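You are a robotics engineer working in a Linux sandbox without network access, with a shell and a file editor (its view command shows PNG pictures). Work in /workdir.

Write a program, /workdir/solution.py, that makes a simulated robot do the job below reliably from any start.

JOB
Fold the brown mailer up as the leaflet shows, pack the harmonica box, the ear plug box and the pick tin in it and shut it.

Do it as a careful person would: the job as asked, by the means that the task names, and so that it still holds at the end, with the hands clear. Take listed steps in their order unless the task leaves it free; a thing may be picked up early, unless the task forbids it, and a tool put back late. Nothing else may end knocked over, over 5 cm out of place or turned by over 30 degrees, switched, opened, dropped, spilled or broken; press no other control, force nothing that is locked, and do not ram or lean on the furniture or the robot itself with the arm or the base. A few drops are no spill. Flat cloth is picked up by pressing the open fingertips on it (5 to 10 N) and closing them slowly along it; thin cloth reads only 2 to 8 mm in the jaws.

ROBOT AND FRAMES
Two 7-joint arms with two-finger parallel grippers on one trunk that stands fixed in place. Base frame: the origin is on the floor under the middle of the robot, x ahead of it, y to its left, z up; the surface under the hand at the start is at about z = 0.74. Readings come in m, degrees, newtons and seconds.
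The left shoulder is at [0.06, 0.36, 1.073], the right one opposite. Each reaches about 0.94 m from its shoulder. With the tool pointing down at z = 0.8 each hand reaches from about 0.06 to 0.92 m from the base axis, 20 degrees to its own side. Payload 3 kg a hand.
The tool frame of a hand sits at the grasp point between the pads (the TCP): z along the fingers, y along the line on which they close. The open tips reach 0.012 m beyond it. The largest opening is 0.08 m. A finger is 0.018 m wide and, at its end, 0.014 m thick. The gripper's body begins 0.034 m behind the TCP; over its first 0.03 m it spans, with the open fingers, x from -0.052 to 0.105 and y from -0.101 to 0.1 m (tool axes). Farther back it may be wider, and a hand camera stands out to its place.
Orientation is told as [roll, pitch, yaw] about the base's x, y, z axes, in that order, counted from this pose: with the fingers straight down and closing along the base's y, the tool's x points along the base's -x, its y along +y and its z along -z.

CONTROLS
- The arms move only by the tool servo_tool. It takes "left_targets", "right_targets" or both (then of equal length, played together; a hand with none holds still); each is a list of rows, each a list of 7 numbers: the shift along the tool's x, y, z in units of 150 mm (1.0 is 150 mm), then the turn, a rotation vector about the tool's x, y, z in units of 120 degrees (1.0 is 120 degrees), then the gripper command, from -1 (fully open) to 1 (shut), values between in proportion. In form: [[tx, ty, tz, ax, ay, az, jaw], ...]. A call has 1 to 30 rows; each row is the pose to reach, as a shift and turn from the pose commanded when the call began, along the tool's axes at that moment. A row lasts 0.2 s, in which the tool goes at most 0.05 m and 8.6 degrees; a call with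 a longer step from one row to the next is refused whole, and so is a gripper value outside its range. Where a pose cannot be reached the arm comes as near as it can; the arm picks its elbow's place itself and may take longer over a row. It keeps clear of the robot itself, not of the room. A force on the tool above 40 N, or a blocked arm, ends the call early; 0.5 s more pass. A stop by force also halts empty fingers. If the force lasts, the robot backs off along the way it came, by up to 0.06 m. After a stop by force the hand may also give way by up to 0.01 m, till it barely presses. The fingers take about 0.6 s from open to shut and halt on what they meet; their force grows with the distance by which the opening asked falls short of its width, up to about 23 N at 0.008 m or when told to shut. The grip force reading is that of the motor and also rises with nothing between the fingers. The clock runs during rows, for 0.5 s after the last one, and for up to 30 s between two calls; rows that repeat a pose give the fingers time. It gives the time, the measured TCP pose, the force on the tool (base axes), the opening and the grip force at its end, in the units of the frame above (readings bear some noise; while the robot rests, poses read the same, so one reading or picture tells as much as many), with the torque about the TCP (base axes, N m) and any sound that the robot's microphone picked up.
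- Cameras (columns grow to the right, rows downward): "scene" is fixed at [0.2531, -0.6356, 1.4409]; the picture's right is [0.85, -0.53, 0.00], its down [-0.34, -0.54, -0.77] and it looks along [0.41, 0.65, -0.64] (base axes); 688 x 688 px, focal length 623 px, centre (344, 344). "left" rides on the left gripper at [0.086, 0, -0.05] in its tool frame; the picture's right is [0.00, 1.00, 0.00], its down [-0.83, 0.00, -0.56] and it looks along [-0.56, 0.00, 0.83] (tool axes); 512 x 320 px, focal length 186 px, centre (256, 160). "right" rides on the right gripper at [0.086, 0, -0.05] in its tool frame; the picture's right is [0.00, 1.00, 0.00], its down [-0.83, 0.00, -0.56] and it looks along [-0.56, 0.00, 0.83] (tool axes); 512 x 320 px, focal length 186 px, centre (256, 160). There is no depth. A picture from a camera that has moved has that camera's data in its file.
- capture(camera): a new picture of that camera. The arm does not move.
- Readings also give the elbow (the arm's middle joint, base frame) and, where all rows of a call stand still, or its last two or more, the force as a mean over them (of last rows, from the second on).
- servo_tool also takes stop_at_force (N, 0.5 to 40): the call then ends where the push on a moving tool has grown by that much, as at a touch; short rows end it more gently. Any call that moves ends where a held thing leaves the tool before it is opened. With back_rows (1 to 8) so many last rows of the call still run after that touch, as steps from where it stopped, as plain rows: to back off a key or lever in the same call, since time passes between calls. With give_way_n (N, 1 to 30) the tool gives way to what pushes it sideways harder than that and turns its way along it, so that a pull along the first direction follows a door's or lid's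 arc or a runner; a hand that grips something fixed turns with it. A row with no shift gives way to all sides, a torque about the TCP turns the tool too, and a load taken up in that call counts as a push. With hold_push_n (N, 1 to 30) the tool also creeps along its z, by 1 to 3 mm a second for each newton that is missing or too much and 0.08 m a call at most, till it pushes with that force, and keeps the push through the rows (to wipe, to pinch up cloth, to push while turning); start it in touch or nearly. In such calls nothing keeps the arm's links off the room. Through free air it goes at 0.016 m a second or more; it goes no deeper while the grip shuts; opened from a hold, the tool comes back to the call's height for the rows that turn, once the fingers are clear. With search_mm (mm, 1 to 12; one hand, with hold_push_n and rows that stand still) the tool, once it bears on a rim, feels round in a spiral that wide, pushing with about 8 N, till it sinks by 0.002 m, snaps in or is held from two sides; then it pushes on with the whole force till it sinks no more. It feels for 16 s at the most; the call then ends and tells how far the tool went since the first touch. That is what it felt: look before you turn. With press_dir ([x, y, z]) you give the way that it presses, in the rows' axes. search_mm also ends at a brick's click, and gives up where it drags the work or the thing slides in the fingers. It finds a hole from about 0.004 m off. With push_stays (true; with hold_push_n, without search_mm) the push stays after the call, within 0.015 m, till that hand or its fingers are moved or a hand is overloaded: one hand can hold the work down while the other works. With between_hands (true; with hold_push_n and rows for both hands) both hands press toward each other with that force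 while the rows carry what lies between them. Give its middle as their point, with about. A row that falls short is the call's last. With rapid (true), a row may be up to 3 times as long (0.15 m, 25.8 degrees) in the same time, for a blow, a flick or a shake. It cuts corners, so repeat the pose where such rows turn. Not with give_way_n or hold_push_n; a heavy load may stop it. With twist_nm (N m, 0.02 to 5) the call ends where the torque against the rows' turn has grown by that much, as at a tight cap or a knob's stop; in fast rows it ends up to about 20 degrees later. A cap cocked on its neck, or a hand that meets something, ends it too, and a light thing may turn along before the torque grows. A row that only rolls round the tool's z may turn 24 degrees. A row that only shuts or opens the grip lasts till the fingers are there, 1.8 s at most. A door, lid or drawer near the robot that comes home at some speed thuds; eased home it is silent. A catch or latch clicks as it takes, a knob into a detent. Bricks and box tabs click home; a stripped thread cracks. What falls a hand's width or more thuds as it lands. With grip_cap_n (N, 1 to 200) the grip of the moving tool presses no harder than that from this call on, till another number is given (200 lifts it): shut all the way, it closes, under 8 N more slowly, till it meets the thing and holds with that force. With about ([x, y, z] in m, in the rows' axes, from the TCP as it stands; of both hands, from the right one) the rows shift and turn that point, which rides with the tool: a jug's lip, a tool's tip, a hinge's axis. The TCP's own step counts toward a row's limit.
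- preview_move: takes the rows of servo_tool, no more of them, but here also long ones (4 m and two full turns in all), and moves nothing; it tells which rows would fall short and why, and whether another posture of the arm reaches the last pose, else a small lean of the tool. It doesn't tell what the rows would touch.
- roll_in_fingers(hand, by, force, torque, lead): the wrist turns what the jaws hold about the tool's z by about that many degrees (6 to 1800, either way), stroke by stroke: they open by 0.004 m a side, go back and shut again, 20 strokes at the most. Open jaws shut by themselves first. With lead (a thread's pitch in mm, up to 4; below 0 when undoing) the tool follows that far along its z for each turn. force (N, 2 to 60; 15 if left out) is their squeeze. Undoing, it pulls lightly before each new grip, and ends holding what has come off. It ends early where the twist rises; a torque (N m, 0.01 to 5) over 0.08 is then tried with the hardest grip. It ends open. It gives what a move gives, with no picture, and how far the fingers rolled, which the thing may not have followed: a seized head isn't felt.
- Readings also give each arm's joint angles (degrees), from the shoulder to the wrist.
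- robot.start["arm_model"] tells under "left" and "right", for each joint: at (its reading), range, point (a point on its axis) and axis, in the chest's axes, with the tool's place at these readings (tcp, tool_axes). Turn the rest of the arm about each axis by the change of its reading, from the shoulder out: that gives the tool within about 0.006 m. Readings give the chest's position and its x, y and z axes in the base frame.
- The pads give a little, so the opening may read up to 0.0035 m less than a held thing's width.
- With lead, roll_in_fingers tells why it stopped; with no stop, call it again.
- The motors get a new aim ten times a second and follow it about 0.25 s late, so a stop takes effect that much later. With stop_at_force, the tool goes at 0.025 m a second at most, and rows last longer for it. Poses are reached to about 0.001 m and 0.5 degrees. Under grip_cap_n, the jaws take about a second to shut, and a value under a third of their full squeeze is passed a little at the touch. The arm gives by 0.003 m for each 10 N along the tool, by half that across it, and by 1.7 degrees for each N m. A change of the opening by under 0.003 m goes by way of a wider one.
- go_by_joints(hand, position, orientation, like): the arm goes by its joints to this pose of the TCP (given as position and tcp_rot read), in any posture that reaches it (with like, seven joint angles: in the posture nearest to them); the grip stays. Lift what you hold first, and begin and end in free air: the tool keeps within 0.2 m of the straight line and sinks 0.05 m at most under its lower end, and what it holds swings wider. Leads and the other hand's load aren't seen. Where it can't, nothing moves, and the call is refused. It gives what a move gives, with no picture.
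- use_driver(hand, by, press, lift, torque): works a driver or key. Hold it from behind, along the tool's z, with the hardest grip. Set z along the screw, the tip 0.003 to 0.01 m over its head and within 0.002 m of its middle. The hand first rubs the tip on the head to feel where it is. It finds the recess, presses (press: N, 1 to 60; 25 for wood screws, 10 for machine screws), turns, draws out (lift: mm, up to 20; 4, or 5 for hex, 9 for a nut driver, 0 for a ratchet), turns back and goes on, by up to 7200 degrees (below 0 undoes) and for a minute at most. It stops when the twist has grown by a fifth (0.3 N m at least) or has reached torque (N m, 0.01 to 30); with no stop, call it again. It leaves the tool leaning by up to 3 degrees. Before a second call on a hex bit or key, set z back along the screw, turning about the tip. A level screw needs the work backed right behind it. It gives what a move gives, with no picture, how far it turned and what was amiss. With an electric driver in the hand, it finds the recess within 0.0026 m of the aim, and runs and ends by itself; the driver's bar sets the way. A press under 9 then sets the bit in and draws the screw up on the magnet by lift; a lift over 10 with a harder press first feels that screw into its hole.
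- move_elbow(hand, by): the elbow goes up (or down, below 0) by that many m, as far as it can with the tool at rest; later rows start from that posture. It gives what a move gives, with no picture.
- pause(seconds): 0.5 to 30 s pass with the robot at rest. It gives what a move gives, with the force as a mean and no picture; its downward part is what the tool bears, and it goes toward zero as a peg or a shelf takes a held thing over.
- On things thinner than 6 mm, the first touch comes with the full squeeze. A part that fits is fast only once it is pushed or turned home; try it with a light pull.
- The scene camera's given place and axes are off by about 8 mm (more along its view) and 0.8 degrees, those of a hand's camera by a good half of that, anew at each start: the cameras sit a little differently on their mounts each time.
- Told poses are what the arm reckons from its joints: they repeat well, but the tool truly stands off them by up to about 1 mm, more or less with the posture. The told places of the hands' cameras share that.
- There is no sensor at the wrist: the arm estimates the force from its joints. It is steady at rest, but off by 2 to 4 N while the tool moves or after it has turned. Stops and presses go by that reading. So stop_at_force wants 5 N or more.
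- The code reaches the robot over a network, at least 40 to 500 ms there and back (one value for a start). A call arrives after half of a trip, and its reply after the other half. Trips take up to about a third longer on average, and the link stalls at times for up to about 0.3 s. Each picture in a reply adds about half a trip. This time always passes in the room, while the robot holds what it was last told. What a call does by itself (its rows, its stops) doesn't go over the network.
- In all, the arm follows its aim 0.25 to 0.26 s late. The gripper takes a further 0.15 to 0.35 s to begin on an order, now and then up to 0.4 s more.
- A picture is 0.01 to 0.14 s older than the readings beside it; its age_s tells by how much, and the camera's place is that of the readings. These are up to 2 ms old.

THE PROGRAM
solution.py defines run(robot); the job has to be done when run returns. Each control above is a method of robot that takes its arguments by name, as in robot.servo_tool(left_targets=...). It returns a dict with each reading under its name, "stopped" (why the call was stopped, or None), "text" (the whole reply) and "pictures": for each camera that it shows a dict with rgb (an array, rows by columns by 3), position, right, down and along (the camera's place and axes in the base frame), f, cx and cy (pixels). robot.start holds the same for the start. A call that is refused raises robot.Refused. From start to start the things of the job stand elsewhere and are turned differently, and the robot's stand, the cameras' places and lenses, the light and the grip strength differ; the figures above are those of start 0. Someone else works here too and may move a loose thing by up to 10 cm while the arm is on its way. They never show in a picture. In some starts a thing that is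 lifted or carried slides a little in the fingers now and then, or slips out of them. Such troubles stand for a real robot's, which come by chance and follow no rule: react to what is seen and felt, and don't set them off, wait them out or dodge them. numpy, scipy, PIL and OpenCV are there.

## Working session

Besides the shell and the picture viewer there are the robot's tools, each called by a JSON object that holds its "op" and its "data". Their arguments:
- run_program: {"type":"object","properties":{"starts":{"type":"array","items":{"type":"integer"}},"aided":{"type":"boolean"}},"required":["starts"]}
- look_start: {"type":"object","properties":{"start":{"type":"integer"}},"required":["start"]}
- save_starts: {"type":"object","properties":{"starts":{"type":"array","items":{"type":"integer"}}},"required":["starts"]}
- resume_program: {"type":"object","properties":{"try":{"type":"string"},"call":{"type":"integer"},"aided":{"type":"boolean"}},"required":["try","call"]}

Start 0 reads:
t: 0.0
left_position: [0.5067, 0.2681, 1.0325]
left_tcp_rot: [0.0, 0.0, 0.0]
left_wrist_force: [0.0, 0.0, 0.0]
left_moment: [0.0, 0.0, 0.0]
left_grip_width: 0.0801
left_grasp_force: 0.0
left_joint angles: [6.4, -13.0, 5.1, 139.1, 1.4, 53.9, 10.5]
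left_elbow: [0.0679, 0.3519, 1.3987]
right_position: [0.6063, -0.1854, 1.0041]
right_tcp_rot: [0.0, 0.0, 0.0]
right_wrist_force: [0.0, 0.0, 0.0]
right_moment: [0.0, 0.0, 0.0]
right_grip_width: 0.0801
right_grasp_force: 0.0
right_joint angles: [12.8, 8.4, 5.0, 118.1, -0.9, 53.5, 18.4]
right_elbow: [0.1831, -0.3248, 1.3741]
chest position: [0.0002, 0.0, 1.073]
chest axes: [[1.0, 0.0, 0.0], [0.0, 1.0, 0.0], [0.0, 0.0, 1.0]]
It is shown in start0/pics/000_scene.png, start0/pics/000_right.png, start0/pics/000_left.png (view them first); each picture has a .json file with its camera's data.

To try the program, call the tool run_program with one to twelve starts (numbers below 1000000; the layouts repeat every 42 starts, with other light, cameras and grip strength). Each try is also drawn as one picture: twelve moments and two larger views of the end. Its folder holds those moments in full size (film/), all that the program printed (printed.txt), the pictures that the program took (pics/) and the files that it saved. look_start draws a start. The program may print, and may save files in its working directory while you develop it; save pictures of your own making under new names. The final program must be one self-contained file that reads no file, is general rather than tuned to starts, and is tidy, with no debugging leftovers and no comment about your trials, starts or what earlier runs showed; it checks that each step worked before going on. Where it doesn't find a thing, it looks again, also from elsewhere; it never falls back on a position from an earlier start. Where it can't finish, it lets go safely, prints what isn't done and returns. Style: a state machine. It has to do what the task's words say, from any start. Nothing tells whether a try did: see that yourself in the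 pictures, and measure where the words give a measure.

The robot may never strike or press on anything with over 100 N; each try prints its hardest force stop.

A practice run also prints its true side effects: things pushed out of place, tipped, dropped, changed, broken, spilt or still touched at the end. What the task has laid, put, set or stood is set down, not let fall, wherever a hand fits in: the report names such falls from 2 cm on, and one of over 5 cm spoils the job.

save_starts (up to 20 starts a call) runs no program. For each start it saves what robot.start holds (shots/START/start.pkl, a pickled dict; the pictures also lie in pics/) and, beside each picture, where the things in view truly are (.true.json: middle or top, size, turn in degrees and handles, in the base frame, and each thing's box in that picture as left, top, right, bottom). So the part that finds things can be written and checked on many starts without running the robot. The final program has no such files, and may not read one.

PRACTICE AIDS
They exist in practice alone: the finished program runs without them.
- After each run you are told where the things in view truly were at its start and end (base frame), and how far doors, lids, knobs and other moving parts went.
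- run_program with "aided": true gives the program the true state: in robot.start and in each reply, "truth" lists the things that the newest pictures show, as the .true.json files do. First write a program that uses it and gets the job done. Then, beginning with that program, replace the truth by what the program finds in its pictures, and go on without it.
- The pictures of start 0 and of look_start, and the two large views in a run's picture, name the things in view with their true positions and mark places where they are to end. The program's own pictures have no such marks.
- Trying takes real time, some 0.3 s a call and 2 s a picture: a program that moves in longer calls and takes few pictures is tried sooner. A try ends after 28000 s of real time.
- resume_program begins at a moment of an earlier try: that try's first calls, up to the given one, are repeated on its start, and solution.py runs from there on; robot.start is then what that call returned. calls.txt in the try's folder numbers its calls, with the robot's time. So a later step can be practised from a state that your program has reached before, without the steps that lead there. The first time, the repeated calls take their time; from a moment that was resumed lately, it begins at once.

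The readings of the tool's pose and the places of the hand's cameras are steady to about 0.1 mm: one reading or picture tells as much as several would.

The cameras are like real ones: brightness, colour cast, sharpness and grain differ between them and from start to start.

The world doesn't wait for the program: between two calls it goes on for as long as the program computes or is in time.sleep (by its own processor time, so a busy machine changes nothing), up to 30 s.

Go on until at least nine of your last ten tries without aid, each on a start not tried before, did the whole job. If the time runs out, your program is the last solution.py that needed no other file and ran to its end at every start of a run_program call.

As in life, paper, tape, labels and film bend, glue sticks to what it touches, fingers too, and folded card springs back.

```bash
cd /workdir; ls -laR . | head -50; cat start0/pics/*.json; nproc; free -g
```

```text
.:
total 16
drwxr-xr-x  4 agent agent 4096 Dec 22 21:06 .
drwxr-xr-x 22 root  root  4096 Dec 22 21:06 ..
drwxr-xr-x  2 agent agent 4096 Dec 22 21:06 pics
drwxr-xr-x  3 agent agent 4096 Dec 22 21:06 start0

./pics:
total 8
drwxr-xr-x 2 agent agent 4096 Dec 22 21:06 .
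drwxr-xr-x 4 agent agent 4096 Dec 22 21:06 ..

./start0:
total 12
drwxr-xr-x 3 agent agent 4096 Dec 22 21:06 .
drwxr-xr-x 4 agent agent 4096 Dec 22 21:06 ..
drwxr-xr-x 2 agent agent 4096 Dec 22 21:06 pics

./start0/pics:
total 1296
drwxr-xr-x 2 agent agent   4096 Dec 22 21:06 .
drwxr-xr-x 3 agent agent   4096 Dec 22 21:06 ..
-rw-r--r-- 1 agent agent    196 Jan  1  1970 000_left.json
-rw-r--r-- 1 agent agent 275865 Jan  1  1970 000_left.png
-rw-r--r-- 1 agent agent    196 Jan  1  1970 000_right.json
-rw-r--r-- 1 agent agent 257384 Jan  1  1970 000_right.png
-rw-r--r-- 1 agent agent    199 Jan  1  1970 000_scene.json
-rw-r--r-- 1 agent agent 769095 Jan  1  1970 000_scene.png
{"position": [0.4199, 0.2682, 1.0835], "right": [0.002, 1.0, -0.0014], "down": [0.8267, -0.0009, 0.5626], "along": [0.5626, -0.0022, -0.8267], "f": 186.3, "cx": 256.0, "cy": 160.0, "age_s": 0.111}{"position": [0.5204, -0.1842, 1.055], "right": [0.0021, 1.0, -0.0012], "down": [0.8266, -0.001, 0.5629], "along": [0.5629, -0.0022, -0.8266], "f": 186.3, "cx": 256.0, "cy": 160.0, "age_s": 0.104}{"position": [0.2531, -0.6356, 1.4409], "right": [0.8472, -0.5313, 0.0], "down": [-0.3414, -0.5443, -0.7663], "along": [0.4071, 0.6492, -0.6425], "f": 622.9, "cx": 344.0, "cy": 344.0, "age_s": 0.127}2
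               total        used        free      shared  buff/cache   available
Mem:               3           0           3           0           0           3
Swap:              0           0           0
```

View /workdir/start0/pics/000_scene.png

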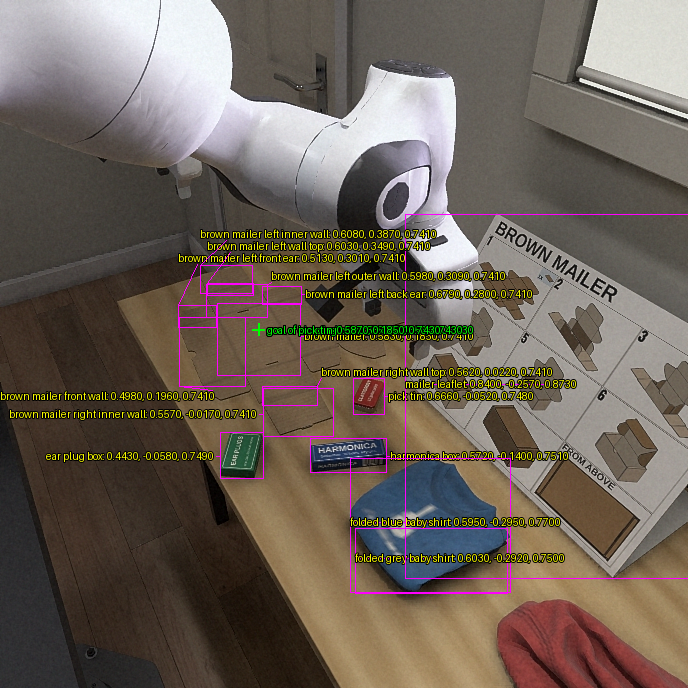

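View /workdir/start0/pics/000_right.png

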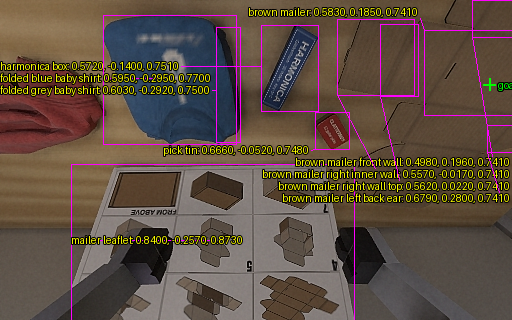

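View /workdir/start0/pics/000_left.png

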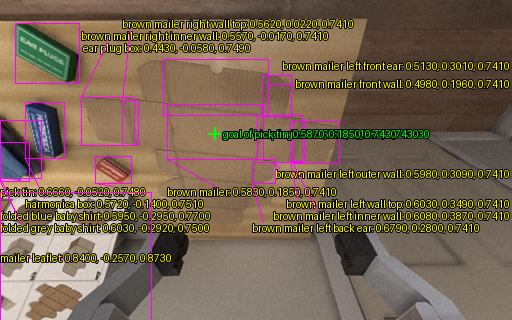

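{"op": "save_starts", "data": {"starts": [0,1,2,3,4,5,6,7,8,9,10,11,12,13,14,15,16,17,18,19]}}

```text
shots/0: start.pkl, pics/000_scene.true.json, pics/000_right.true.json, pics/000_left.true.json
shots/1: start.pkl, pics/000_scene.true.json, pics/000_right.true.json, pics/000_left.true.json
shots/2: start.pkl, pics/000_scene.true.json, pics/000_right.true.json, pics/000_left.true.json
shots/3: start.pkl, pics/000_scene.true.json, pics/000_right.true.json, pics/000_left.true.json
shots/4: start.pkl, pics/000_scene.true.json, pics/000_right.true.json, pics/000_left.true.json
shots/5: start.pkl, pics/000_scene.true.json, pics/000_right.true.json, pics/000_left.true.json
shots/6: start.pkl, pics/000_scene.true.json, pics/000_right.true.json, pics/000_left.true.json
shots/7: start.pkl, pics/000_scene.true.json, pics/000_right.true.json, pics/000_left.true.json
shots/8: start.pkl, pics/000_scene.true.json, pics/000_right.true.json, pics/000_left.true.json
shots/9: start.pkl, pics/000_scene.true.json, pics/000_right.true.json, pics/000_left.true.json
shots/10: start.pkl, pics/000_scene.true.json, pics/000_right.true.json, pics/000_left.true.json
shots/11: start.pkl, pics/000_scene.true.json, pics/000_right.true.json, pics/000_left.true.json
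shots/12: start.pkl, pics/000_scene.true.json, pics/000_right.true.json, pics/000_left.true.json
shots/13: start.pkl, pics/000_scene.true.json, pics/000_right.true.json, pics/000_left.true.json
shots/14: start.pkl, pics/000_scene.true.json, pics/000_right.true.json, pics/000_left.true.json
shots/15: start.pkl, pics/000_scene.true.json, pics/000_right.true.json, pics/000_left.true.json
shots/16: start.pkl, pics/000_scene.true.json, pics/000_right.true.json, pics/000_left.true.json
shots/17: start.pkl, pics/000_scene.true.json, pics/000_right.true.json, pics/000_left.true.json
shots/18: start.pkl, pics/000_scene.true.json, pics/000_right.true.json, pics/000_left.true.json
shots/19: start.pkl, pics/000_scene.true.json, pics/000_right.true.json, pics/000_left.true.json
```

```bash
cd /workdir; ls -R shots/0; cat shots/0/pics/000_scene.true.json; echo; cat shots/0/pics/000_left.true.json; python3 -c "
import pickle
d=pickle.load(open('shots/0/start.pkl','rb'))
for k,v in d.items():
    if k!='pictures': print(k,':',v)
print({k:{a:(b if a!='rgb' else b.shape) for a,b in v.items()} for k,v in d['pictures'].items()})
"; python3 -V; pip list 2>/dev/null
```

```text
shots/0:
pics
start.pkl

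shots/0/pics:
000_left.json
000_left.png
000_left.true.json
000_right.json
000_right.png
000_right.true.json
000_scene.json
000_scene.png
000_scene.true.json
{"time_s": 0.0, "things": [{"name": "brown mailer", "centre": [0.583, 0.185, 0.741], "size": [0.176, 0.098, 0.003], "yaw": -97.0, "tilt": 0, "foot_top_z": [0.74, 0.743], "box": [217, 303, 300, 375]}, {"name": "harmonica box", "centre": [0.572, -0.14, 0.751], "size": [0.106, 0.032, 0.022], "yaw": -24.0, "tilt": 0, "foot_top_z": [0.74, 0.762], "box": [310, 438, 386, 472]}, {"name": "brown mailer inside", "top": [0.587, 0.185, 0.743], "size": [0.132, 0.071], "yaw": -97.0}, {"name": "ear plug box", "centre": [0.443, -0.058, 0.749], "size": [0.068, 0.048, 0.018], "yaw": 54.0, "tilt": 0, "foot_top_z": [0.74, 0.758], "box": [220, 432, 263, 478]}, {"name": "pick tin", "centre": [0.666, -0.052, 0.748], "size": [0.061, 0.037, 0.017], "yaw": 38.0, "tilt": 0, "foot_top_z": [0.74, 0.757], "box": [353, 378, 384, 414]}, {"name": "folded blue baby shirt", "centre": [0.595, -0.295, 0.77], "size": [0.163, 0.178, 0.02], "yaw": -89.0, "tilt": 0, "foot_top_z": [0.76, 0.78], "box": [350, 458, 510, 592]}, {"name": "folded grey baby shirt", "centre": [0.603, -0.292, 0.75], "size": [0.163, 0.178, 0.02], "yaw": -91.0, "tilt": 0, "foot_top_z": [0.738, 0.762], "box": [355, 528, 507, 593]}, {"name": "brown mailer left front ear", "centre": [0.513, 0.301, 0.741], "handles": [[0.518, 0.316, 0.741]], "moves": "turns", "axis": [0.99, -0.13, 0.0], "pivot": [0.508, 0.28, 0.741], "now": -0.0, "shut_open": [90.0, 0.0], "box": [178, 305, 216, 327]}, {"name": "mailer leaflet", "centre": [0.84, -0.257, 0.873], "size": [0.42, 0.193, 0.265], "yaw": -89.0, "tilt": 0, "foot_top_z": [0.74, 1.005], "box": [405, 214, 688, 578]}, {"name": "brown mailer front wall",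 "centre": [0.498, 0.196, 0.741], "moves": "turns", "axis": [0.13, 0.99, 0.0], "pivot": [0.534, 0.191, 0.741], "now": -0.0, "shut_open": [90.0, 0.0], "box": [179, 317, 245, 386]}, {"name": "brown mailer left outer wall", "centre": [0.598, 0.309, 0.741], "moves": "turns", "axis": [0.99, -0.13, 0.0], "pivot": [0.594, 0.273, 0.741], "now": -0.0, "shut_open": [90.0, 0.0], "box": [206, 284, 267, 317]}, {"name": "brown mailer right inner wall", "centre": [0.557, -0.017, 0.741], "handles": [[0.554, -0.045, 0.741]], "moves": "turns", "axis": [-0.99, 0.13, 0.0], "pivot": [0.562, 0.018, 0.741], "now": 0.0, "shut_open": [90.0, 0.0], "box": [263, 388, 333, 436]}, {"name": "brown mailer left wall top", "centre": [0.603, 0.349, 0.741], "moves": "turns", "axis": [0.99, -0.13, 0.0], "pivot": [0.603, 0.345, 0.741], "now": 0.0, "shut_open": [90.0, 0.0], "box": [207, 283, 253, 295]}, {"name": "brown mailer left inner wall", "centre": [0.608, 0.387, 0.741], "handles": [[0.612, 0.416, 0.741]], "moves": "turns", "axis": [0.99, -0.13, 0.0], "pivot": [0.604, 0.352, 0.741], "now": 0.0, "shut_open": [90.0, 0.0], "box": [200, 265, 252, 293]}, {"name": "brown mailer right wall top", "centre": [0.562, 0.022, 0.741], "moves": "turns", "axis": [-0.99, 0.13, 0.0], "pivot": [0.563, 0.025, 0.741], "now": 0.0, "shut_open": [90.0, 0.0], "box": [262, 386, 317, 405]}, {"name": "brown mailer left back ear", "centre": [0.679, 0.28, 0.741], "handles": [[0.678, 0.296, 0.741]], "moves": "turns", "axis": [0.99, -0.13, 0.0], "pivot": [0.679, 0.259, 0.741], "now": 0.0, "shut_open": [90.0, 0.0], "box": [262, 286, 301, 304]}]}
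{"time_s": 0.0, "things": [{"name": "brown mailer", "centre": [0.583, 0.185, 0.741], "size": [0.176, 0.098, 0.003], "yaw": -97.0, "tilt": 0, "foot_top_z": [0.74, 0.743], "box": [167, 104, 263, 159]}, {"name": "harmonica box", "centre": [0.572, -0.14, 0.751], "size": [0.106, 0.032, 0.022], "yaw": -24.0, "tilt": 0, "foot_top_z": [0.74, 0.762], "box": [25, 102, 64, 158]}, {"name": "brown mailer inside", "top": [0.587, 0.185, 0.743], "size": [0.132, 0.071], "yaw": -97.0}, {"name": "ear plug box", "centre": [0.443, -0.058, 0.749], "size": [0.068, 0.048, 0.018], "yaw": 54.0, "tilt": 0, "foot_top_z": [0.74, 0.758], "box": [15, 23, 79, 83]}, {"name": "pick tin", "centre": [0.666, -0.052, 0.748], "size": [0.061, 0.037, 0.017], "yaw": 38.0, "tilt": 0, "foot_top_z": [0.74, 0.757], "box": [95, 156, 131, 183]}, {"name": "folded blue baby shirt", "centre": [0.595, -0.295, 0.77], "size": [0.163, 0.178, 0.02], "yaw": -89.0, "tilt": 0, "foot_top_z": [0.76, 0.78], "box": [0, 142, 29, 181]}, {"name": "folded grey baby shirt", "centre": [0.603, -0.292, 0.75], "size": [0.163, 0.178, 0.02], "yaw": -91.0, "tilt": 0, "foot_top_z": [0.738, 0.762], "box": [0, 120, 41, 178]}, {"name": "brown mailer left front ear", "centre": [0.513, 0.301, 0.741], "handles": [[0.518, 0.316, 0.741]], "moves": "turns", "axis": [0.99, -0.13, 0.0], "pivot": [0.508, 0.28, 0.741], "now": -0.0, "shut_open": [90.0, 0.0], "box": [262, 75, 291, 116]}, {"name": "mailer leaflet", "centre": [0.84, -0.257, 0.873], "size": [0.42, 0.193, 0.265], "yaw": -89.0, "tilt": 0, "foot_top_z": [0.74, 1.005], "box": [0, 192, 151, 320]}, {"name": "brown mailer front wall", "centre": [0.498, 0.196, 0.741], "moves": "turns", "axis": [0.13, 0.99, 0.0], "pivot": [0.534, 0.191, 0.741], "now": -0.0, "shut_open": [90.0, 0.0], "box": [163, 59, 268,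 115]}, {"name": "brown mailer left outer wall", "centre": [0.598, 0.309, 0.741], "moves": "turns", "axis": [0.99, -0.13, 0.0], "pivot": [0.594, 0.273, 0.741], "now": -0.0, "shut_open": [90.0, 0.0], "box": [257, 115, 302, 162]}, {"name": "brown mailer right inner wall", "centre": [0.557, -0.017, 0.741], "handles": [[0.554, -0.045, 0.741]], "moves": "turns", "axis": [-0.99, 0.13, 0.0], "pivot": [0.562, 0.018, 0.741], "now": 0.0, "shut_open": [90.0, 0.0], "box": [81, 97, 134, 145]}, {"name": "brown mailer left wall top", "centre": [0.603, 0.349, 0.741], "moves": "turns", "axis": [0.99, -0.13, 0.0], "pivot": [0.603, 0.345, 0.741], "now": 0.0, "shut_open": [90.0, 0.0], "box": [290, 121, 304, 161]}, {"name": "brown mailer left inner wall", "centre": [0.608, 0.387, 0.741], "handles": [[0.612, 0.416, 0.741]], "moves": "turns", "axis": [0.99, -0.13, 0.0], "pivot": [0.604, 0.352, 0.741], "now": 0.0, "shut_open": [90.0, 0.0], "box": [293, 121, 339, 163]}, {"name": "brown mailer right wall top", "centre": [0.562, 0.022, 0.741], "moves": "turns", "axis": [-0.99, 0.13, 0.0], "pivot": [0.563, 0.025, 0.741], "now": 0.0, "shut_open": [90.0, 0.0], "box": [122, 100, 138, 145]}, {"name": "brown mailer left back ear", "centre": [0.679, 0.28, 0.741], "handles": [[0.678, 0.296, 0.741]], "moves": "turns", "axis": [0.99, -0.13, 0.0], "pivot": [0.679, 0.259, 0.741], "now": 0.0, "shut_open": [90.0, 0.0], "box": [252, 159, 275, 183]}]}stopped : None
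text : t: 0.0
left_position: [0.5067, 0.2681, 1.0325]
left_tcp_rot: [0.0, 0.0, 0.0]
left_wrist_force: [0.0, 0.0, 0.0]
left_moment: [0.0, 0.0, 0.0]
left_grip_width: 0.0801
left_grasp_force: 0.0
left_joint angles: [6.4, -13.0, 5.1, 139.1, 1.4, 53.9, 10.5]
left_elbow: [0.0679, 0.3519, 1.3987]
right_position: [0.6063, -0.1854, 1.0041]
right_tcp_rot: [0.0, 0.0, 0.0]
right_wrist_force: [0.0, 0.0, 0.0]
right_moment: [0.0, 0.0, 0.0]
right_grip_width: 0.0801
right_grasp_force: 0.0
right_joint angles: [12.8, 8.4, 5.0, 118.1, -0.9, 53.5, 18.4]
right_elbow: [0.1831, -0.3248, 1.3741]
chest position: [0.0002, 0.0, 1.073]
chest axes: [[1.0, 0.0, 0.0], [0.0, 1.0, 0.0], [0.0, 0.0, 1.0]]
t : 0.0
left_position : [0.5067, 0.2681, 1.0325]
left_tcp_rot : [0.0, 0.0, 0.0]
left_wrist_force : [0.0, 0.0, 0.0]
left_moment : [0.0, 0.0, 0.0]
left_grip_width : 0.0801
left_grasp_force : 0.0
left_joint angles : [6.4, -13.0, 5.1, 139.1, 1.4, 53.9, 10.5]
left_elbow : [0.0679, 0.3519, 1.3987]
right_position : [0.6063, -0.1854, 1.0041]
right_tcp_rot : [0.0, 0.0, 0.0]
right_wrist_force : [0.0, 0.0, 0.0]
right_moment : [0.0, 0.0, 0.0]
right_grip_width : 0.0801
right_grasp_force : 0.0
right_joint angles : [12.8, 8.4, 5.0, 118.1, -0.9, 53.5, 18.4]
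right_elbow : [0.1831, -0.3248, 1.3741]
chest position : [0.0002, 0.0, 1.073]
chest axes : [[1.0, 0.0, 0.0], [0.0, 1.0, 0.0], [0.0, 0.0, 1.0]]
arm_model : {'left': {'at': [6.44, -13.03, 5.07, 139.13, 1.41, 53.86, 10.54], 'range': [[-164.0, 164.0], [-99.0, 99.0], [-164.0, 164.0], [6.0, 174.0], [-164.0, 164.0], [-33.0, 179.0], [-209.0, 119.0]], 'point': [[0.06, 0.36, 0.0], [0.06, 0.36, 0.0], [-0.0108, 0.368, 0.3079], [0.0679, 0.3518, 0.3264], [0.4203, 0.2841, 0.1665], [0.4203, 0.2841, 0.1665], [0.5068, 0.268, 0.0595]], 'axis': [[0.0, 0.0, -1.0], [0.1121, 0.9937, 0.0], [0.224, -0.0253, -0.9743], [0.1973, 0.9801, 0.0199], [-0.7939, 0.1478, 0.5898], [0.183, 0.9831, 0.0], [0.0001, 0.0, 1.0]], 'slides': [False, False, False, False, False, False, False], 'tcp': [0.5068, 0.268, -0.0405], 'tool_axes': [[-1.0, 0.0001, 0.0001], [0.0001, 1.0, 0.0], [-0.0001, 0.0, -1.0]]}, 'right': {'at': [12.83, 8.45, 5.03, 118.14, -0.92, 53.45, 18.38], 'range': [[-164.0, 164.0], [-99.0, 99.0], [-164.0, 164.0], [6.0, 174.0], [-164.0, 164.0], [-33.0, 179.0], [-209.0, 119.0]], 'point': [[0.06, -0.36, 0.0], [0.06, -0.36, 0.0], [0.1053, -0.3497, 0.3126], [0.1829, -0.3246, 0.3005], [0.5227, -0.2132, 0.1381], [0.5227, -0.2132, 0.1381], [0.6062, -0.1855, 0.031]], 'axis': [[0.0, 0.0, 1.0], [-0.222, 0.975, 0.0], [0.1432, 0.0326, 0.9892], [-0.3058, 0.952, 0.0129], [0.7624, 0.253, -0.5956], [-0.3149, 0.9491, -0.0001], [-0.0001, -0.0001, -1.0]], 'slides': [False, False, False, False, False, False, False], 'tcp': [0.6062, -0.1855, -0.069], 'tool_axes': [[-1.0, 0.0003, 0.0001], [0.0003, 1.0, -0.0001], [-0.0001, -0.0001, -1.0]]}}
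{'scene': {'position': array([ 0.2531, -0.6356,  1.4409]), 'right': array([ 0.8472, -0.5313,  0.    ]), 'down': array([-0.3414, -0.5443, -0.7663]), 'along': array([ 0.4071,  0.6492, -0.6425]), 'f': 622.9, 'cx': 344.0, 'cy': 344.0, 'age_s': 0.127, 'rgb': (688, 688, 3)}, 'right': {'position': array([ 0.5204, -0.1842,  1.055 ]), 'right': array([ 0.0021,  1.    , -0.0012]), 'down': array([ 0.8266, -0.001 ,  0.5629]), 'along': array([ 0.5629, -0.0022, -0.8266]), 'f': 186.3, 'cx': 256.0, 'cy': 160.0, 'age_s': 0.104, 'rgb': (320, 512, 3)}, 'left': {'position': array([0.4199, 0.2682, 1.0835]), 'right': array([ 0.002 ,  1.    , -0.0014]), 'down': array([ 0.8267, -0.0009,  0.5626]), 'along': array([ 0.5626, -0.0022, -0.8267]), 'f': 186.3, 'cx': 256.0, 'cy': 160.0, 'age_s': 0.111, 'rgb': (320, 512, 3)}}
Python 3.13.15
```

{"op": "save_starts", "data": {"starts": [20,21,22,23,24,25,26,27,28,29,30,31,32,33,34,35,36,37,38,39]}}

```text
shots/20: start.pkl, pics/000_scene.true.json, pics/000_right.true.json, pics/000_left.true.json
shots/21: start.pkl, pics/000_scene.true.json, pics/000_right.true.json, pics/000_left.true.json
shots/22: start.pkl, pics/000_scene.true.json, pics/000_right.true.json, pics/000_left.true.json
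shots/23: start.pkl, pics/000_scene.true.json, pics/000_right.true.json, pics/000_left.true.json
shots/24: start.pkl, pics/000_scene.true.json, pics/000_right.true.json, pics/000_left.true.json
shots/25: start.pkl, pics/000_scene.true.json, pics/000_right.true.json, pics/000_left.true.json
shots/26: start.pkl, pics/000_scene.true.json, pics/000_right.true.json, pics/000_left.true.json
shots/27: start.pkl, pics/000_scene.true.json, pics/000_right.true.json, pics/000_left.true.json
shots/28: start.pkl, pics/000_scene.true.json, pics/000_right.true.json, pics/000_left.true.json
shots/29: start.pkl, pics/000_scene.true.json, pics/000_right.true.json, pics/000_left.true.json
shots/30: start.pkl, pics/000_scene.true.json, pics/000_right.true.json, pics/000_left.true.json
shots/31: start.pkl, pics/000_scene.true.json, pics/000_right.true.json, pics/000_left.true.json
shots/32: start.pkl, pics/000_scene.true.json, pics/000_right.true.json, pics/000_left.true.json
shots/33: start.pkl, pics/000_scene.true.json, pics/000_right.true.json, pics/000_left.true.json
shots/34: start.pkl, pics/000_scene.true.json, pics/000_right.true.json, pics/000_left.true.json
shots/35: start.pkl, pics/000_scene.true.json, pics/000_right.true.json, pics/000_left.true.json
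shots/36: start.pkl, pics/000_scene.true.json, pics/000_right.true.json, pics/000_left.true.json
shots/37: start.pkl, pics/000_scene.true.json, pics/000_right.true.json, pics/000_left.true.json
shots/38: start.pkl, pics/000_scene.true.json, pics/000_right.true.json, pics/000_left.true.json
shots/39: start.pkl, pics/000_scene.true.json, pics/000_right.true.json, pics/000_left.true.json
```

```bash
cd /workdir; python3 -c "
import cv2,scipy,numpy,PIL; print(cv2.__version__,scipy.__version__,numpy.__version__,PIL.__version__)
import importlib
for m in ['matplotlib','mujoco','numba','sklearn','skimage','torch']:
    try: importlib.import_module(m); print(m,'ok')
    except Exception as e: print(m,'no')
"; which gcc g++ cc
python3 - <<'E'
import json,glob,pickle
for s in range(40):
    T={}
    for f in glob.glob(f'shots/{s}/pics/*.true.json'):
        for t in json.load(open(f))['things']: T[t['name']]=t
    d=pickle.load(open(f'shots/{s}/start.pkl','rb'))
    print(s,d['chest position'],d['pictures']['scene']['position'])
    for n,t in T.items():
        if 'moves' in t or 'inside' in n: continue
        print('    ',n,t.get('centre'),t.get('size'),t.get('yaw'))
E
```

```text
4.12.0 1.16.1 2.3.5 12.3.0
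matplotlib no
mujoco ok
numba no
sklearn no
skimage no
torch no
0 [0.0002, 0.0, 1.073] [ 0.2531 -0.6356  1.4409]
     brown mailer [0.583, 0.185, 0.741] [0.176, 0.098, 0.003] -97.0
     harmonica box [0.572, -0.14, 0.751] [0.106, 0.032, 0.022] -24.0
     ear plug box [0.443, -0.058, 0.749] [0.068, 0.048, 0.018] 54.0
     pick tin [0.666, -0.052, 0.748] [0.061, 0.037, 0.017] 38.0
     folded blue baby shirt [0.595, -0.295, 0.77] [0.163, 0.178, 0.02] -89.0
     folded grey baby shirt [0.603, -0.292, 0.75] [0.163, 0.178, 0.02] -91.0
     mailer leaflet [0.84, -0.257, 0.873] [0.42, 0.193, 0.265] -89.0
1 [-0.0001, 0.0001, 1.0729] [0.2026 0.142  1.7428]
     brown mailer [0.528, 0.211, 0.741] [0.176, 0.098, 0.003] -94.0
     harmonica box [0.567, -0.143, 0.751] [0.106, 0.032, 0.022] -15.0
     ear plug box [0.426, -0.072, 0.749] [0.068, 0.048, 0.018] 8.0
     pick tin [0.629, 0.036, 0.748] [0.061, 0.037, 0.017] 16.0
     mailer leaflet [0.799, -0.225, 0.873] [0.42, 0.193, 0.265] -90.0
     folded blue baby shirt [0.545, -0.295, 0.77] [0.163, 0.178, 0.02] -89.0
     folded grey baby shirt [0.553, -0.292, 0.75] [0.163, 0.178, 0.02] -91.0
2 [0.0001, -0.0, 1.073] [ 0.096  -0.8001  1.7083]
     brown mailer [0.528, 0.143, 0.741] [0.176, 0.098, 0.003] -104.0
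     harmonica box [0.526, -0.119, 0.751] [0.106, 0.032, 0.022] 1.0
     ear plug box [0.411, -0.1, 0.749] [0.068, 0.048, 0.018] 154.0
     pick tin [0.643, -0.091, 0.748] [0.061, 0.037, 0.017] -88.0
     folded blue baby shirt [0.545, -0.295, 0.77] [0.163, 0.178, 0.02] -89.0
     folded grey baby shirt [0.553, -0.292, 0.75] [0.163, 0.178, 0.02] -91.0
     mailer leaflet [0.792, -0.234, 0.873] [0.42, 0.193, 0.265] -93.0
3 [-0.0001, 0.0001, 1.073] [ 0.2172 -0.8504  1.5926]
     brown mailer [0.577, 0.256, 0.741] [0.176, 0.098, 0.003] -110.0
     harmonica box [0.564, -0.05, 0.751] [0.106, 0.032, 0.022] -1.0
     ear plug box [0.449, -0.05, 0.749] [0.068, 0.048, 0.018] -106.0
     pick tin [0.671, -0.008, 0.748] [0.061, 0.037, 0.017] 79.0
     folded blue baby shirt [0.595, -0.195, 0.77] [0.163, 0.178, 0.02] -89.0
     folded grey baby shirt [0.603, -0.192, 0.75] [0.163, 0.178, 0.02] -91.0
     mailer leaflet [0.844, -0.136, 0.873] [0.42, 0.193, 0.265] -90.0
4 [0.0001, -0.0, 1.0732] [ 0.2323 -1.03    1.6062]
     brown mailer [0.487, 0.147, 0.741] [0.176, 0.098, 0.003] -69.0
     harmonica box [0.532, -0.19, 0.751] [0.106, 0.032, 0.022] -8.0
     ear plug box [0.414, -0.159, 0.749] [0.068, 0.048, 0.018] 140.0
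     pick tin [0.667, 0.007, 0.748] [0.061, 0.037, 0.017] 154.0
     folded blue baby shirt [0.545, -0.345, 0.77] [0.163, 0.178, 0.02] -89.0
     mailer leaflet [0.782, -0.271, 0.873] [0.42, 0.193, 0.265] -88.0
     folded grey baby shirt [0.553, -0.342, 0.75] [0.163, 0.178, 0.02] -91.0
5 [-0.0002, -0.0, 1.0732] [0.0482 0.7764 1.3479]
     brown mailer [0.601, 0.226, 0.741] [0.176, 0.098, 0.003] 20.0
     harmonica box [0.469, 0.011, 0.751] [0.106, 0.032, 0.022] 160.0
     ear plug box [0.364, -0.002, 0.749] [0.068, 0.048, 0.018] 67.0
     pick tin [0.568, 0.006, 0.748] [0.061, 0.037, 0.017] 112.0
     folded blue baby shirt [0.495, -0.195, 0.77] [0.163, 0.178, 0.02] -89.0
     folded grey baby shirt [0.503, -0.192, 0.75] [0.163, 0.178, 0.02] -91.0
     mailer leaflet [0.729, -0.205, 0.873] [0.42, 0.193, 0.265] -92.0
6 [0.0, 0.0001, 1.0731] [0.1432 0.595  1.3532]
     brown mailer [0.496, 0.014, 0.741] [0.176, 0.098, 0.003] -73.0
     harmonica box [0.347, -0.28, 0.751] [0.106, 0.032, 0.022] 94.0
     ear plug box [0.353, -0.172, 0.749] [0.068, 0.048, 0.018] -97.0
     pick tin [0.604, -0.243, 0.748] [0.061, 0.037, 0.017] 113.0
     folded blue baby shirt [0.495, -0.395, 0.77] [0.163, 0.178, 0.02] -89.0
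     folded grey baby shirt [0.503, -0.392, 0.75] [0.163, 0.178, 0.02] -91.0
     mailer leaflet [0.747, -0.313, 0.873] [0.42, 0.193, 0.265] -91.0
7 [-0.0001, -0.0001, 1.0729] [0.1691 0.7246 1.0939]
     brown mailer [0.61, 0.136, 0.741] [0.176, 0.098, 0.003] -91.0
     harmonica box [0.559, -0.185, 0.751] [0.106, 0.032, 0.022] -11.0
     ear plug box [0.47, -0.102, 0.749] [0.068, 0.048, 0.018] 80.0
     pick tin [0.672, -0.17, 0.748] [0.061, 0.037, 0.017] -82.0
     folded blue baby shirt [0.595, -0.345, 0.77] [0.163, 0.178, 0.02] -89.0
     folded grey baby shirt [0.603, -0.342, 0.75] [0.163, 0.178, 0.02] -91.0
     mailer leaflet [0.825, -0.285, 0.873] [0.42, 0.193, 0.265] -89.0
8 [-0.0001, -0.0001, 1.0732] [ 0.3109 -0.7532  1.3687]
     brown mailer [0.53, 0.196, 0.741] [0.176, 0.098, 0.003] -59.0
     harmonica box [0.445, -0.129, 0.751] [0.106, 0.032, 0.022] -4.0
     ear plug box [0.343, -0.154, 0.749] [0.068, 0.048, 0.018] 86.0
     pick tin [0.567, -0.087, 0.748] [0.061, 0.037, 0.017] 67.0
     mailer leaflet [0.747, -0.254, 0.873] [0.42, 0.193, 0.265] -89.0
9 [0.0001, -0.0, 1.0729] [ 0.389  -0.2855  1.7399]
     brown mailer [0.57, 0.158, 0.741] [0.176, 0.098, 0.003] -63.0
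     harmonica box [0.65, -0.136, 0.751] [0.106, 0.032, 0.022] -178.0
     ear plug box [0.527, -0.108, 0.749] [0.068, 0.048, 0.018] 51.0
     pick tin [0.755, -0.039, 0.748] [0.061, 0.037, 0.017] -159.0
     folded blue baby shirt [0.645, -0.295, 0.77] [0.163, 0.178, 0.02] -89.0
     folded grey baby shirt [0.653, -0.292, 0.75] [0.163, 0.178, 0.02] -91.0
     mailer leaflet [0.899, -0.225, 0.873] [0.42, 0.193, 0.265] -90.0
10 [-0.0001, -0.0001, 1.0728] [ 0.3354 -0.594   1.4896]
     brown mailer [0.551, 0.141, 0.741] [0.176, 0.098, 0.003] -92.0
     harmonica box [0.626, -0.137, 0.751] [0.106, 0.032, 0.022] -153.0
     ear plug box [0.429, -0.114, 0.749] [0.068, 0.048, 0.018] 112.0
     pick tin [0.623, -0.046, 0.748] [0.061, 0.037, 0.017] -23.0
     mailer leaflet [0.799, -0.225, 0.873] [0.42, 0.193, 0.265] -90.0
     folded blue baby shirt [0.545, -0.295, 0.77] [0.163, 0.178, 0.02] -89.0
     folded grey baby shirt [0.553, -0.292, 0.75] [0.163, 0.178, 0.02] -91.0
11 [-0.0002, -0.0001, 1.073] [ 0.1656 -0.5425  1.5029]
     brown mailer [0.508, 0.142, 0.741] [0.176, 0.098, 0.003] -97.0
     harmonica box [0.524, -0.149, 0.751] [0.106, 0.032, 0.022] -4.0
     ear plug box [0.363, -0.045, 0.749] [0.068, 0.048, 0.018] -10.0
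     pick tin [0.596, -0.07, 0.748] [0.061, 0.037, 0.017] 50.0
     mailer leaflet [0.745, -0.251, 0.873] [0.42, 0.193, 0.265] -89.0
     folded blue baby shirt [0.495, -0.295, 0.77] [0.163, 0.178, 0.02] -89.0
     folded grey baby shirt [0.503, -0.292, 0.75] [0.163, 0.178, 0.02] -91.0
12 [0.0001, -0.0002, 1.0732] [ 0.2138 -0.738   1.3506]
     brown mailer [0.554, 0.12, 0.741] [0.176, 0.098, 0.003] -94.0
     harmonica box [0.584, -0.172, 0.751] [0.106, 0.032, 0.022] -6.0
     ear plug box [0.465, -0.168, 0.749] [0.068, 0.048, 0.018] 110.0
     pick tin [0.659, -0.076, 0.748] [0.061, 0.037, 0.017] 173.0
     folded blue baby shirt [0.595, -0.345, 0.77] [0.163, 0.178, 0.02] -89.0
     folded grey baby shirt [0.603, -0.342, 0.75] [0.163, 0.178, 0.02] -91.0
     mailer leaflet [0.841, -0.296, 0.873] [0.42, 0.193, 0.265] -90.0
13 [-0.0001, 0.0002, 1.0729] [ 0.2186 -0.0726  1.7532]
     brown mailer [0.524, 0.253, 0.741] [0.176, 0.098, 0.003] -53.0
     harmonica box [0.461, -0.074, 0.751] [0.106, 0.032, 0.022] -164.0
     ear plug box [0.355, -0.031, 0.749] [0.068, 0.048, 0.018] -112.0
     pick tin [0.573, -0.063, 0.748] [0.061, 0.037, 0.017] -169.0
     folded blue baby shirt [0.495, -0.245, 0.77] [0.163, 0.178, 0.02] -89.0
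     folded grey baby shirt [0.503, -0.242, 0.75] [0.163, 0.178, 0.02] -91.0
14 [0.0001, 0.0001, 1.0732] [ 0.2122 -0.591   1.5798]
     brown mailer [0.538, 0.067, 0.741] [0.176, 0.098, 0.003] 15.0
     harmonica box [0.481, -0.146, 0.751] [0.106, 0.032, 0.022] 87.0
     ear plug box [0.358, -0.156, 0.749] [0.068, 0.048, 0.018] -72.0
     pick tin [0.587, -0.135, 0.748] [0.061, 0.037, 0.017] -30.0
     mailer leaflet [0.749, -0.265, 0.873] [0.42, 0.193, 0.265] -89.0
     folded blue baby shirt [0.495, -0.345, 0.77] [0.163, 0.178, 0.02] -89.0
     folded grey baby shirt [0.503, -0.342, 0.75] [0.163, 0.178, 0.02] -91.0
15 [-0.0, 0.0001, 1.0731] [0.0809 0.7337 1.8218]
     brown mailer [0.526, 0.14, 0.741] [0.176, 0.098, 0.003] -55.0
     harmonica box [0.664, -0.18, 0.751] [0.106, 0.032, 0.022] -2.0
     ear plug box [0.499, -0.15, 0.749] [0.068, 0.048, 0.018] 69.0
     pick tin [0.731, -0.01, 0.748] [0.061, 0.037, 0.017] -71.0
     folded blue baby shirt [0.595, -0.345, 0.77] [0.163, 0.178, 0.02] -89.0
     folded grey baby shirt [0.603, -0.342, 0.75] [0.163, 0.178, 0.02] -91.0
16 [-0.0001, -0.0001, 1.073] [0.1836 0.7362 1.3973]
     brown mailer [0.468, 0.21, 0.741] [0.176, 0.098, 0.003] -89.0
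     harmonica box [0.494, -0.085, 0.751] [0.106, 0.032, 0.022] 20.0
     ear plug box [0.357, -0.031, 0.749] [0.068, 0.048, 0.018] -112.0
     pick tin [0.596, -0.069, 0.748] [0.061, 0.037, 0.017] -115.0
17 [-0.0, 0.0, 1.0729] [ 0.2705 -0.8667  1.6511]
     brown mailer [0.563, 0.287, 0.741] [0.176, 0.098, 0.003] -61.0
     harmonica box [0.585, -0.017, 0.751] [0.106, 0.032, 0.022] 2.0
     ear plug box [0.478, 0.015, 0.749] [0.068, 0.048, 0.018] -13.0
     pick tin [0.676, -0.007, 0.748] [0.061, 0.037, 0.017] -91.0
     folded blue baby shirt [0.595, -0.195, 0.77] [0.163, 0.178, 0.02] -89.0
     folded grey baby shirt [0.603, -0.192, 0.75] [0.163, 0.178, 0.02] -91.0
18 [0.0002, -0.0, 1.0732] [ 0.1103 -0.5734  1.441 ]
     brown mailer [0.429, 0.246, 0.741] [0.176, 0.098, 0.003] -70.0
     harmonica box [0.446, -0.095, 0.751] [0.106, 0.032, 0.022] 4.0
     ear plug box [0.355, 0.024, 0.749] [0.068, 0.048, 0.018] -90.0
     pick tin [0.553, -0.022, 0.748] [0.061, 0.037, 0.017] -96.0
19 [-0.0001, -0.0, 1.073] [ 0.0953 -0.6341  1.4172]
     brown mailer [0.442, 0.202, 0.741] [0.176, 0.098, 0.003] -86.0
     harmonica box [0.482, -0.132, 0.751] [0.106, 0.032, 0.022] -141.0
     ear plug box [0.372, -0.117, 0.749] [0.068, 0.048, 0.018] 46.0
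     pick tin [0.594, -0.089, 0.748] [0.061, 0.037, 0.017] 37.0
     mailer leaflet [0.746, -0.233, 0.873] [0.42, 0.193, 0.265] -91.0
     folded blue baby shirt [0.495, -0.295, 0.77] [0.163, 0.178, 0.02] -89.0
     folded grey baby shirt [0.503, -0.292, 0.75] [0.163, 0.178, 0.02] -91.0
20 [-0.0001, 0.0001, 1.073] [ 0.2204 -0.727   1.388 ]
     brown mailer [0.642, 0.135, 0.741] [0.176, 0.098, 0.003] 50.0
     harmonica box [0.508, -0.142, 0.751] [0.106, 0.032, 0.022] -10.0
     ear plug box [0.399, -0.068, 0.749] [0.068, 0.048, 0.018] -60.0
     pick tin [0.619, -0.084, 0.748] [0.061, 0.037, 0.017] -3.0
     mailer leaflet [0.787, -0.277, 0.873] [0.42, 0.193, 0.265] -90.0
     folded blue baby shirt [0.545, -0.345, 0.77] [0.163, 0.178, 0.02] -89.0
     folded grey baby shirt [0.553, -0.342, 0.75] [0.163, 0.178, 0.02] -91.0
21 [-0.0001, 0.0001, 1.0729] [0.0261 0.6469 1.3785]
     brown mailer [0.54, 0.248, 0.741] [0.176, 0.098, 0.003] -86.0
     harmonica box [0.569, -0.07, 0.751] [0.106, 0.032, 0.022] 1.0
     ear plug box [0.452, 0.014, 0.749] [0.068, 0.048, 0.018] 132.0
     pick tin [0.678, -0.015, 0.748] [0.061, 0.037, 0.017] 110.0
     folded blue baby shirt [0.595, -0.245, 0.77] [0.163, 0.178, 0.02] -89.0
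     folded grey baby shirt [0.603, -0.242, 0.75] [0.163, 0.178, 0.02] -91.0
     mailer leaflet [0.835, -0.173, 0.873] [0.42, 0.193, 0.265] -92.0
22 [-0.0002, 0.0003, 1.073] [-0.1185  0.7973  2.2133]
     brown mailer [0.574, 0.203, 0.741] [0.176, 0.098, 0.003] -90.0
     harmonica box [0.663, -0.144, 0.751] [0.106, 0.032, 0.022] 8.0
     ear plug box [0.507, -0.151, 0.749] [0.068, 0.048, 0.018] 92.0
     pick tin [0.694, 0.009, 0.748] [0.061, 0.037, 0.017] -120.0
     folded blue baby shirt [0.645, -0.295, 0.77] [0.163, 0.178, 0.02] -89.0
     folded grey baby shirt [0.653, -0.292, 0.75] [0.163, 0.178, 0.02] -91.0
23 [-0.0001, -0.0, 1.073] [0.1353 0.6008 1.3683]
     brown mailer [0.577, 0.064, 0.741] [0.176, 0.098, 0.003] -77.0
     harmonica box [0.671, -0.207, 0.751] [0.106, 0.032, 0.022] 46.0
     ear plug box [0.47, -0.232, 0.749] [0.068, 0.048, 0.018] -118.0
     pick tin [0.44, -0.137, 0.748] [0.061, 0.037, 0.017] 52.0
     folded blue baby shirt [0.595, -0.395, 0.77] [0.163, 0.178, 0.02] -89.0
     folded grey baby shirt [0.603, -0.392, 0.75] [0.163, 0.178, 0.02] -91.0
24 [-0.0, -0.0001, 1.0731] [ 0.1213 -0.6626  1.3492]
     brown mailer [0.487, 0.168, 0.741] [0.176, 0.098, 0.003] -73.0
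     harmonica box [0.553, -0.143, 0.751] [0.106, 0.032, 0.022] 178.0
     ear plug box [0.428, -0.086, 0.749] [0.068, 0.048, 0.018] -177.0
     pick tin [0.647, -0.054, 0.748] [0.061, 0.037, 0.017] -125.0
     mailer leaflet [0.799, -0.225, 0.873] [0.42, 0.193, 0.265] -90.0
     folded blue baby shirt [0.545, -0.295, 0.77] [0.163, 0.178, 0.02] -89.0
     folded grey baby shirt [0.553, -0.292, 0.75] [0.163, 0.178, 0.02] -91.0
25 [0.0002, -0.0, 1.0731] [ 0.4437 -0.5019  1.5808]
     brown mailer [0.581, 0.236, 0.741] [0.176, 0.098, 0.003] -71.0
     harmonica box [0.718, -0.072, 0.751] [0.106, 0.032, 0.022] -100.0
     ear plug box [0.527, -0.001, 0.749] [0.068, 0.048, 0.018] -98.0
     pick tin [0.75, 0.068, 0.748] [0.061, 0.037, 0.017] 166.0
26 [0.0001, 0.0001, 1.073] [ 0.099  -0.1074  2.0991]
     brown mailer [0.526, 0.107, 0.741] [0.176, 0.098, 0.003] -97.0
     harmonica box [0.563, -0.174, 0.751] [0.106, 0.032, 0.022] 1.0
     ear plug box [0.407, -0.073, 0.749] [0.068, 0.048, 0.018] 174.0
     pick tin [0.414, -0.187, 0.748] [0.061, 0.037, 0.017] 18.0
     folded blue baby shirt [0.545, -0.345, 0.77] [0.163, 0.178, 0.02] -89.0
     folded grey baby shirt [0.553, -0.342, 0.75] [0.163, 0.178, 0.02] -91.0
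     mailer leaflet [0.785, -0.27, 0.873] [0.42, 0.193, 0.265] -87.0
27 [-0.0001, 0.0002, 1.073] [0.1752 0.6953 1.4226]
     brown mailer [0.509, 0.179, 0.741] [0.176, 0.098, 0.003] -78.0
     harmonica box [0.623, -0.137, 0.751] [0.106, 0.032, 0.022] 177.0
     ear plug box [0.459, -0.113, 0.749] [0.068, 0.048, 0.018] 117.0
     pick tin [0.656, -0.025, 0.748] [0.061, 0.037, 0.017] -36.0
     folded blue baby shirt [0.595, -0.295, 0.77] [0.163, 0.178, 0.02] -89.0
     folded grey baby shirt [0.603, -0.292, 0.75] [0.163, 0.178, 0.02] -91.0
28 [0.0, -0.0, 1.073] [ 0.115  -0.6794  1.4495]
     brown mailer [0.579, 0.151, 0.741] [0.176, 0.098, 0.003] -123.0
     harmonica box [0.502, -0.191, 0.751] [0.106, 0.032, 0.022] -165.0
     ear plug box [0.45, -0.106, 0.749] [0.068, 0.048, 0.018] -111.0
     pick tin [0.666, -0.144, 0.748] [0.061, 0.037, 0.017] 153.0
     mailer leaflet [0.829, -0.351, 0.873] [0.42, 0.193, 0.265] -91.0
     folded blue baby shirt [0.595, -0.345, 0.77] [0.163, 0.178, 0.02] -89.0
     folded grey baby shirt [0.603, -0.342, 0.75] [0.163, 0.178, 0.02] -91.0
29 [-0.0001, 0.0001, 1.0729] [-0.0716 -0.756   1.6103]
     brown mailer [0.538, 0.136, 0.741] [0.176, 0.098, 0.003] -87.0
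     harmonica box [0.624, -0.142, 0.751] [0.106, 0.032, 0.022] 9.0
     ear plug box [0.431, -0.061, 0.749] [0.068, 0.048, 0.018] 89.0
     pick tin [0.636, -0.048, 0.748] [0.061, 0.037, 0.017] -119.0
     folded blue baby shirt [0.545, -0.295, 0.77] [0.163, 0.178, 0.02] -89.0
     folded grey baby shirt [0.553, -0.292, 0.75] [0.163, 0.178, 0.02] -91.0
30 [-0.0001, -0.0, 1.073] [ 0.258 -0.912  1.081]
     brown mailer [0.476, 0.12, 0.741] [0.176, 0.098, 0.003] -16.0
     harmonica box [0.409, -0.076, 0.751] [0.106, 0.032, 0.022] 178.0
     ear plug box [0.368, -0.175, 0.749] [0.068, 0.048, 0.018] 64.0
     pick tin [0.564, -0.108, 0.748] [0.061, 0.037, 0.017] -69.0
     folded blue baby shirt [0.495, -0.345, 0.77] [0.163, 0.178, 0.02] -89.0
     folded grey baby shirt [0.503, -0.342, 0.75] [0.163, 0.178, 0.02] -91.0
     mailer leaflet [0.746, -0.263, 0.873] [0.42, 0.193, 0.265] -89.0
31 [0.0001, -0.0, 1.0729] [ 0.2553 -0.6178  1.5484]
     brown mailer [0.488, 0.137, 0.741] [0.176, 0.098, 0.003] 23.0
     harmonica box [0.409, -0.128, 0.751] [0.106, 0.032, 0.022] -128.0
     ear plug box [0.288, -0.165, 0.749] [0.068, 0.048, 0.018] 75.0
     pick tin [0.514, -0.09, 0.748] [0.061, 0.037, 0.017] -52.0
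     mailer leaflet [0.699, -0.225, 0.873] [0.42, 0.193, 0.265] -90.0
     folded blue baby shirt [0.445, -0.295, 0.77] [0.163, 0.178, 0.02] -89.0
     folded grey baby shirt [0.453, -0.292, 0.75] [0.163, 0.178, 0.02] -91.0
32 [-0.0001, -0.0002, 1.073] [ 0.1216 -0.6376  1.4911]
     brown mailer [0.415, 0.131, 0.741] [0.176, 0.098, 0.003] -96.0
     harmonica box [0.486, -0.18, 0.751] [0.106, 0.032, 0.022] 37.0
     ear plug box [0.336, -0.177, 0.749] [0.068, 0.048, 0.018] -118.0
     pick tin [0.52, -0.065, 0.748] [0.061, 0.037, 0.017] -165.0
     folded blue baby shirt [0.445, -0.345, 0.77] [0.163, 0.178, 0.02] -89.0
     mailer leaflet [0.682, -0.283, 0.873] [0.42, 0.193, 0.265] -88.0
     folded grey baby shirt [0.453, -0.342, 0.75] [0.163, 0.178, 0.02] -91.0
33 [-0.0, 0.0001, 1.0731] [ 0.097  -0.8635  1.5366]
     brown mailer [0.507, 0.296, 0.741] [0.176, 0.098, 0.003] -82.0
     harmonica box [0.63, -0.002, 0.751] [0.106, 0.032, 0.022] 5.0
     ear plug box [0.41, -0.033, 0.749] [0.068, 0.048, 0.018] -99.0
     pick tin [0.635, 0.089, 0.748] [0.061, 0.037, 0.017] 29.0
34 [0.0002, 0.0001, 1.0732] [ 0.0763 -0.5735  1.9199]
     brown mailer [0.455, 0.249, 0.741] [0.176, 0.098, 0.003] -85.0
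     harmonica box [0.564, -0.082, 0.751] [0.106, 0.032, 0.022] -172.0
     mailer leaflet [0.741, -0.18, 0.873] [0.42, 0.193, 0.265] -88.0
     folded blue baby shirt [0.495, -0.245, 0.77] [0.163, 0.178, 0.02] -89.0
35 [0.0002, -0.0, 1.0729] [ 0.2452 -0.6885  1.4415]
     brown mailer [0.532, 0.147, 0.741] [0.176, 0.098, 0.003] -101.0
     harmonica box [0.564, -0.185, 0.751] [0.106, 0.032, 0.022] 2.0
     ear plug box [0.451, -0.163, 0.749] [0.068, 0.048, 0.018] -148.0
     pick tin [0.633, -0.084, 0.748] [0.061, 0.037, 0.017] -108.0
     folded blue baby shirt [0.545, -0.345, 0.77] [0.163, 0.178, 0.02] -89.0
     folded grey baby shirt [0.553, -0.342, 0.75] [0.163, 0.178, 0.02] -91.0
36 [-0.0001, -0.0001, 1.073] [ 0.1797 -0.7663  1.3695]
     brown mailer [0.546, 0.104, 0.741] [0.176, 0.098, 0.003] -83.0
     harmonica box [0.64, -0.189, 0.751] [0.106, 0.032, 0.022] -14.0
     ear plug box [0.459, -0.184, 0.749] [0.068, 0.048, 0.018] -162.0
     pick tin [0.458, -0.087, 0.748] [0.061, 0.037, 0.017] -134.0
     folded blue baby shirt [0.595, -0.345, 0.77] [0.163, 0.178, 0.02] -89.0
     folded grey baby shirt [0.603, -0.342, 0.75] [0.163, 0.178, 0.02] -91.0
     mailer leaflet [0.831, -0.301, 0.873] [0.42, 0.193, 0.265] -88.0
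37 [-0.0001, -0.0001, 1.073] [0.0481 1.0239 1.363 ]
     brown mailer [0.582, 0.15, 0.741] [0.176, 0.098, 0.003] -93.0
     harmonica box [0.544, -0.181, 0.751] [0.106, 0.032, 0.022] -2.0
     ear plug box [0.449, -0.129, 0.749] [0.068, 0.048, 0.018] 92.0
     pick tin [0.676, -0.115, 0.748] [0.061, 0.037, 0.017] -73.0
     folded blue baby shirt [0.595, -0.345, 0.77] [0.163, 0.178, 0.02] -89.0
     folded grey baby shirt [0.603, -0.342, 0.75] [0.163, 0.178, 0.02] -91.0
     mailer leaflet [0.849, -0.245, 0.873] [0.42, 0.193, 0.265] -91.0
38 [0.0, -0.0, 1.073] [ 0.0527 -0.9222  1.6   ]
     brown mailer [0.49, 0.21, 0.741] [0.176, 0.098, 0.003] -66.0
     harmonica box [0.436, -0.121, 0.751] [0.106, 0.032, 0.022] 168.0
     ear plug box [0.364, -0.041, 0.749] [0.068, 0.048, 0.018] -80.0
     pick tin [0.53, -0.071, 0.748] [0.061, 0.037, 0.017] -101.0
     mailer leaflet [0.749, -0.225, 0.873] [0.42, 0.193, 0.265] -90.0
39 [-0.0001, 0.0001, 1.073] [-0.1021  0.839   1.6681]
     brown mailer [0.508, 0.236, 0.741] [0.176, 0.098, 0.003] -98.0
     harmonica box [0.547, -0.034, 0.751] [0.106, 0.032, 0.022] 172.0
     ear plug box [0.404, -0.021, 0.749] [0.068, 0.048, 0.018] -133.0
     pick tin [0.635, 0.054, 0.748] [0.061, 0.037, 0.017] 128.0
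     folded blue baby shirt [0.545, -0.195, 0.77] [0.163, 0.178, 0.02] -89.0
     folded grey baby shirt [0.553, -0.192, 0.75] [0.163, 0.178, 0.02] -91.0which: no gcc in (/usr/local/sbin:/usr/local/bin:/usr/sbin:/usr/bin:/sbin:/bin)
which: no g++ in (/usr/local/sbin:/usr/local/bin:/usr/sbin:/usr/bin:/sbin:/bin)
which: no cc in (/usr/local/sbin:/usr/local/bin:/usr/sbin:/usr/bin:/sbin:/bin)
```

```bash
cd /workdir; mkdir -p v; python3 - <<'E'
import pickle,numpy as np
from PIL import Image
ims=[]
for s in range(12):
    d=pickle.load(open(f'shots/{s}/start.pkl','rb'))
    ims.append(np.array(Image.fromarray(d['pictures']['scene']['rgb']).resize((500,500))))
Image.fromarray(np.vstack([np.hstack(ims[i*4:i*4+4]) for i in range(3)])).save('v/a.png')
E
```

```text
(no output)
```

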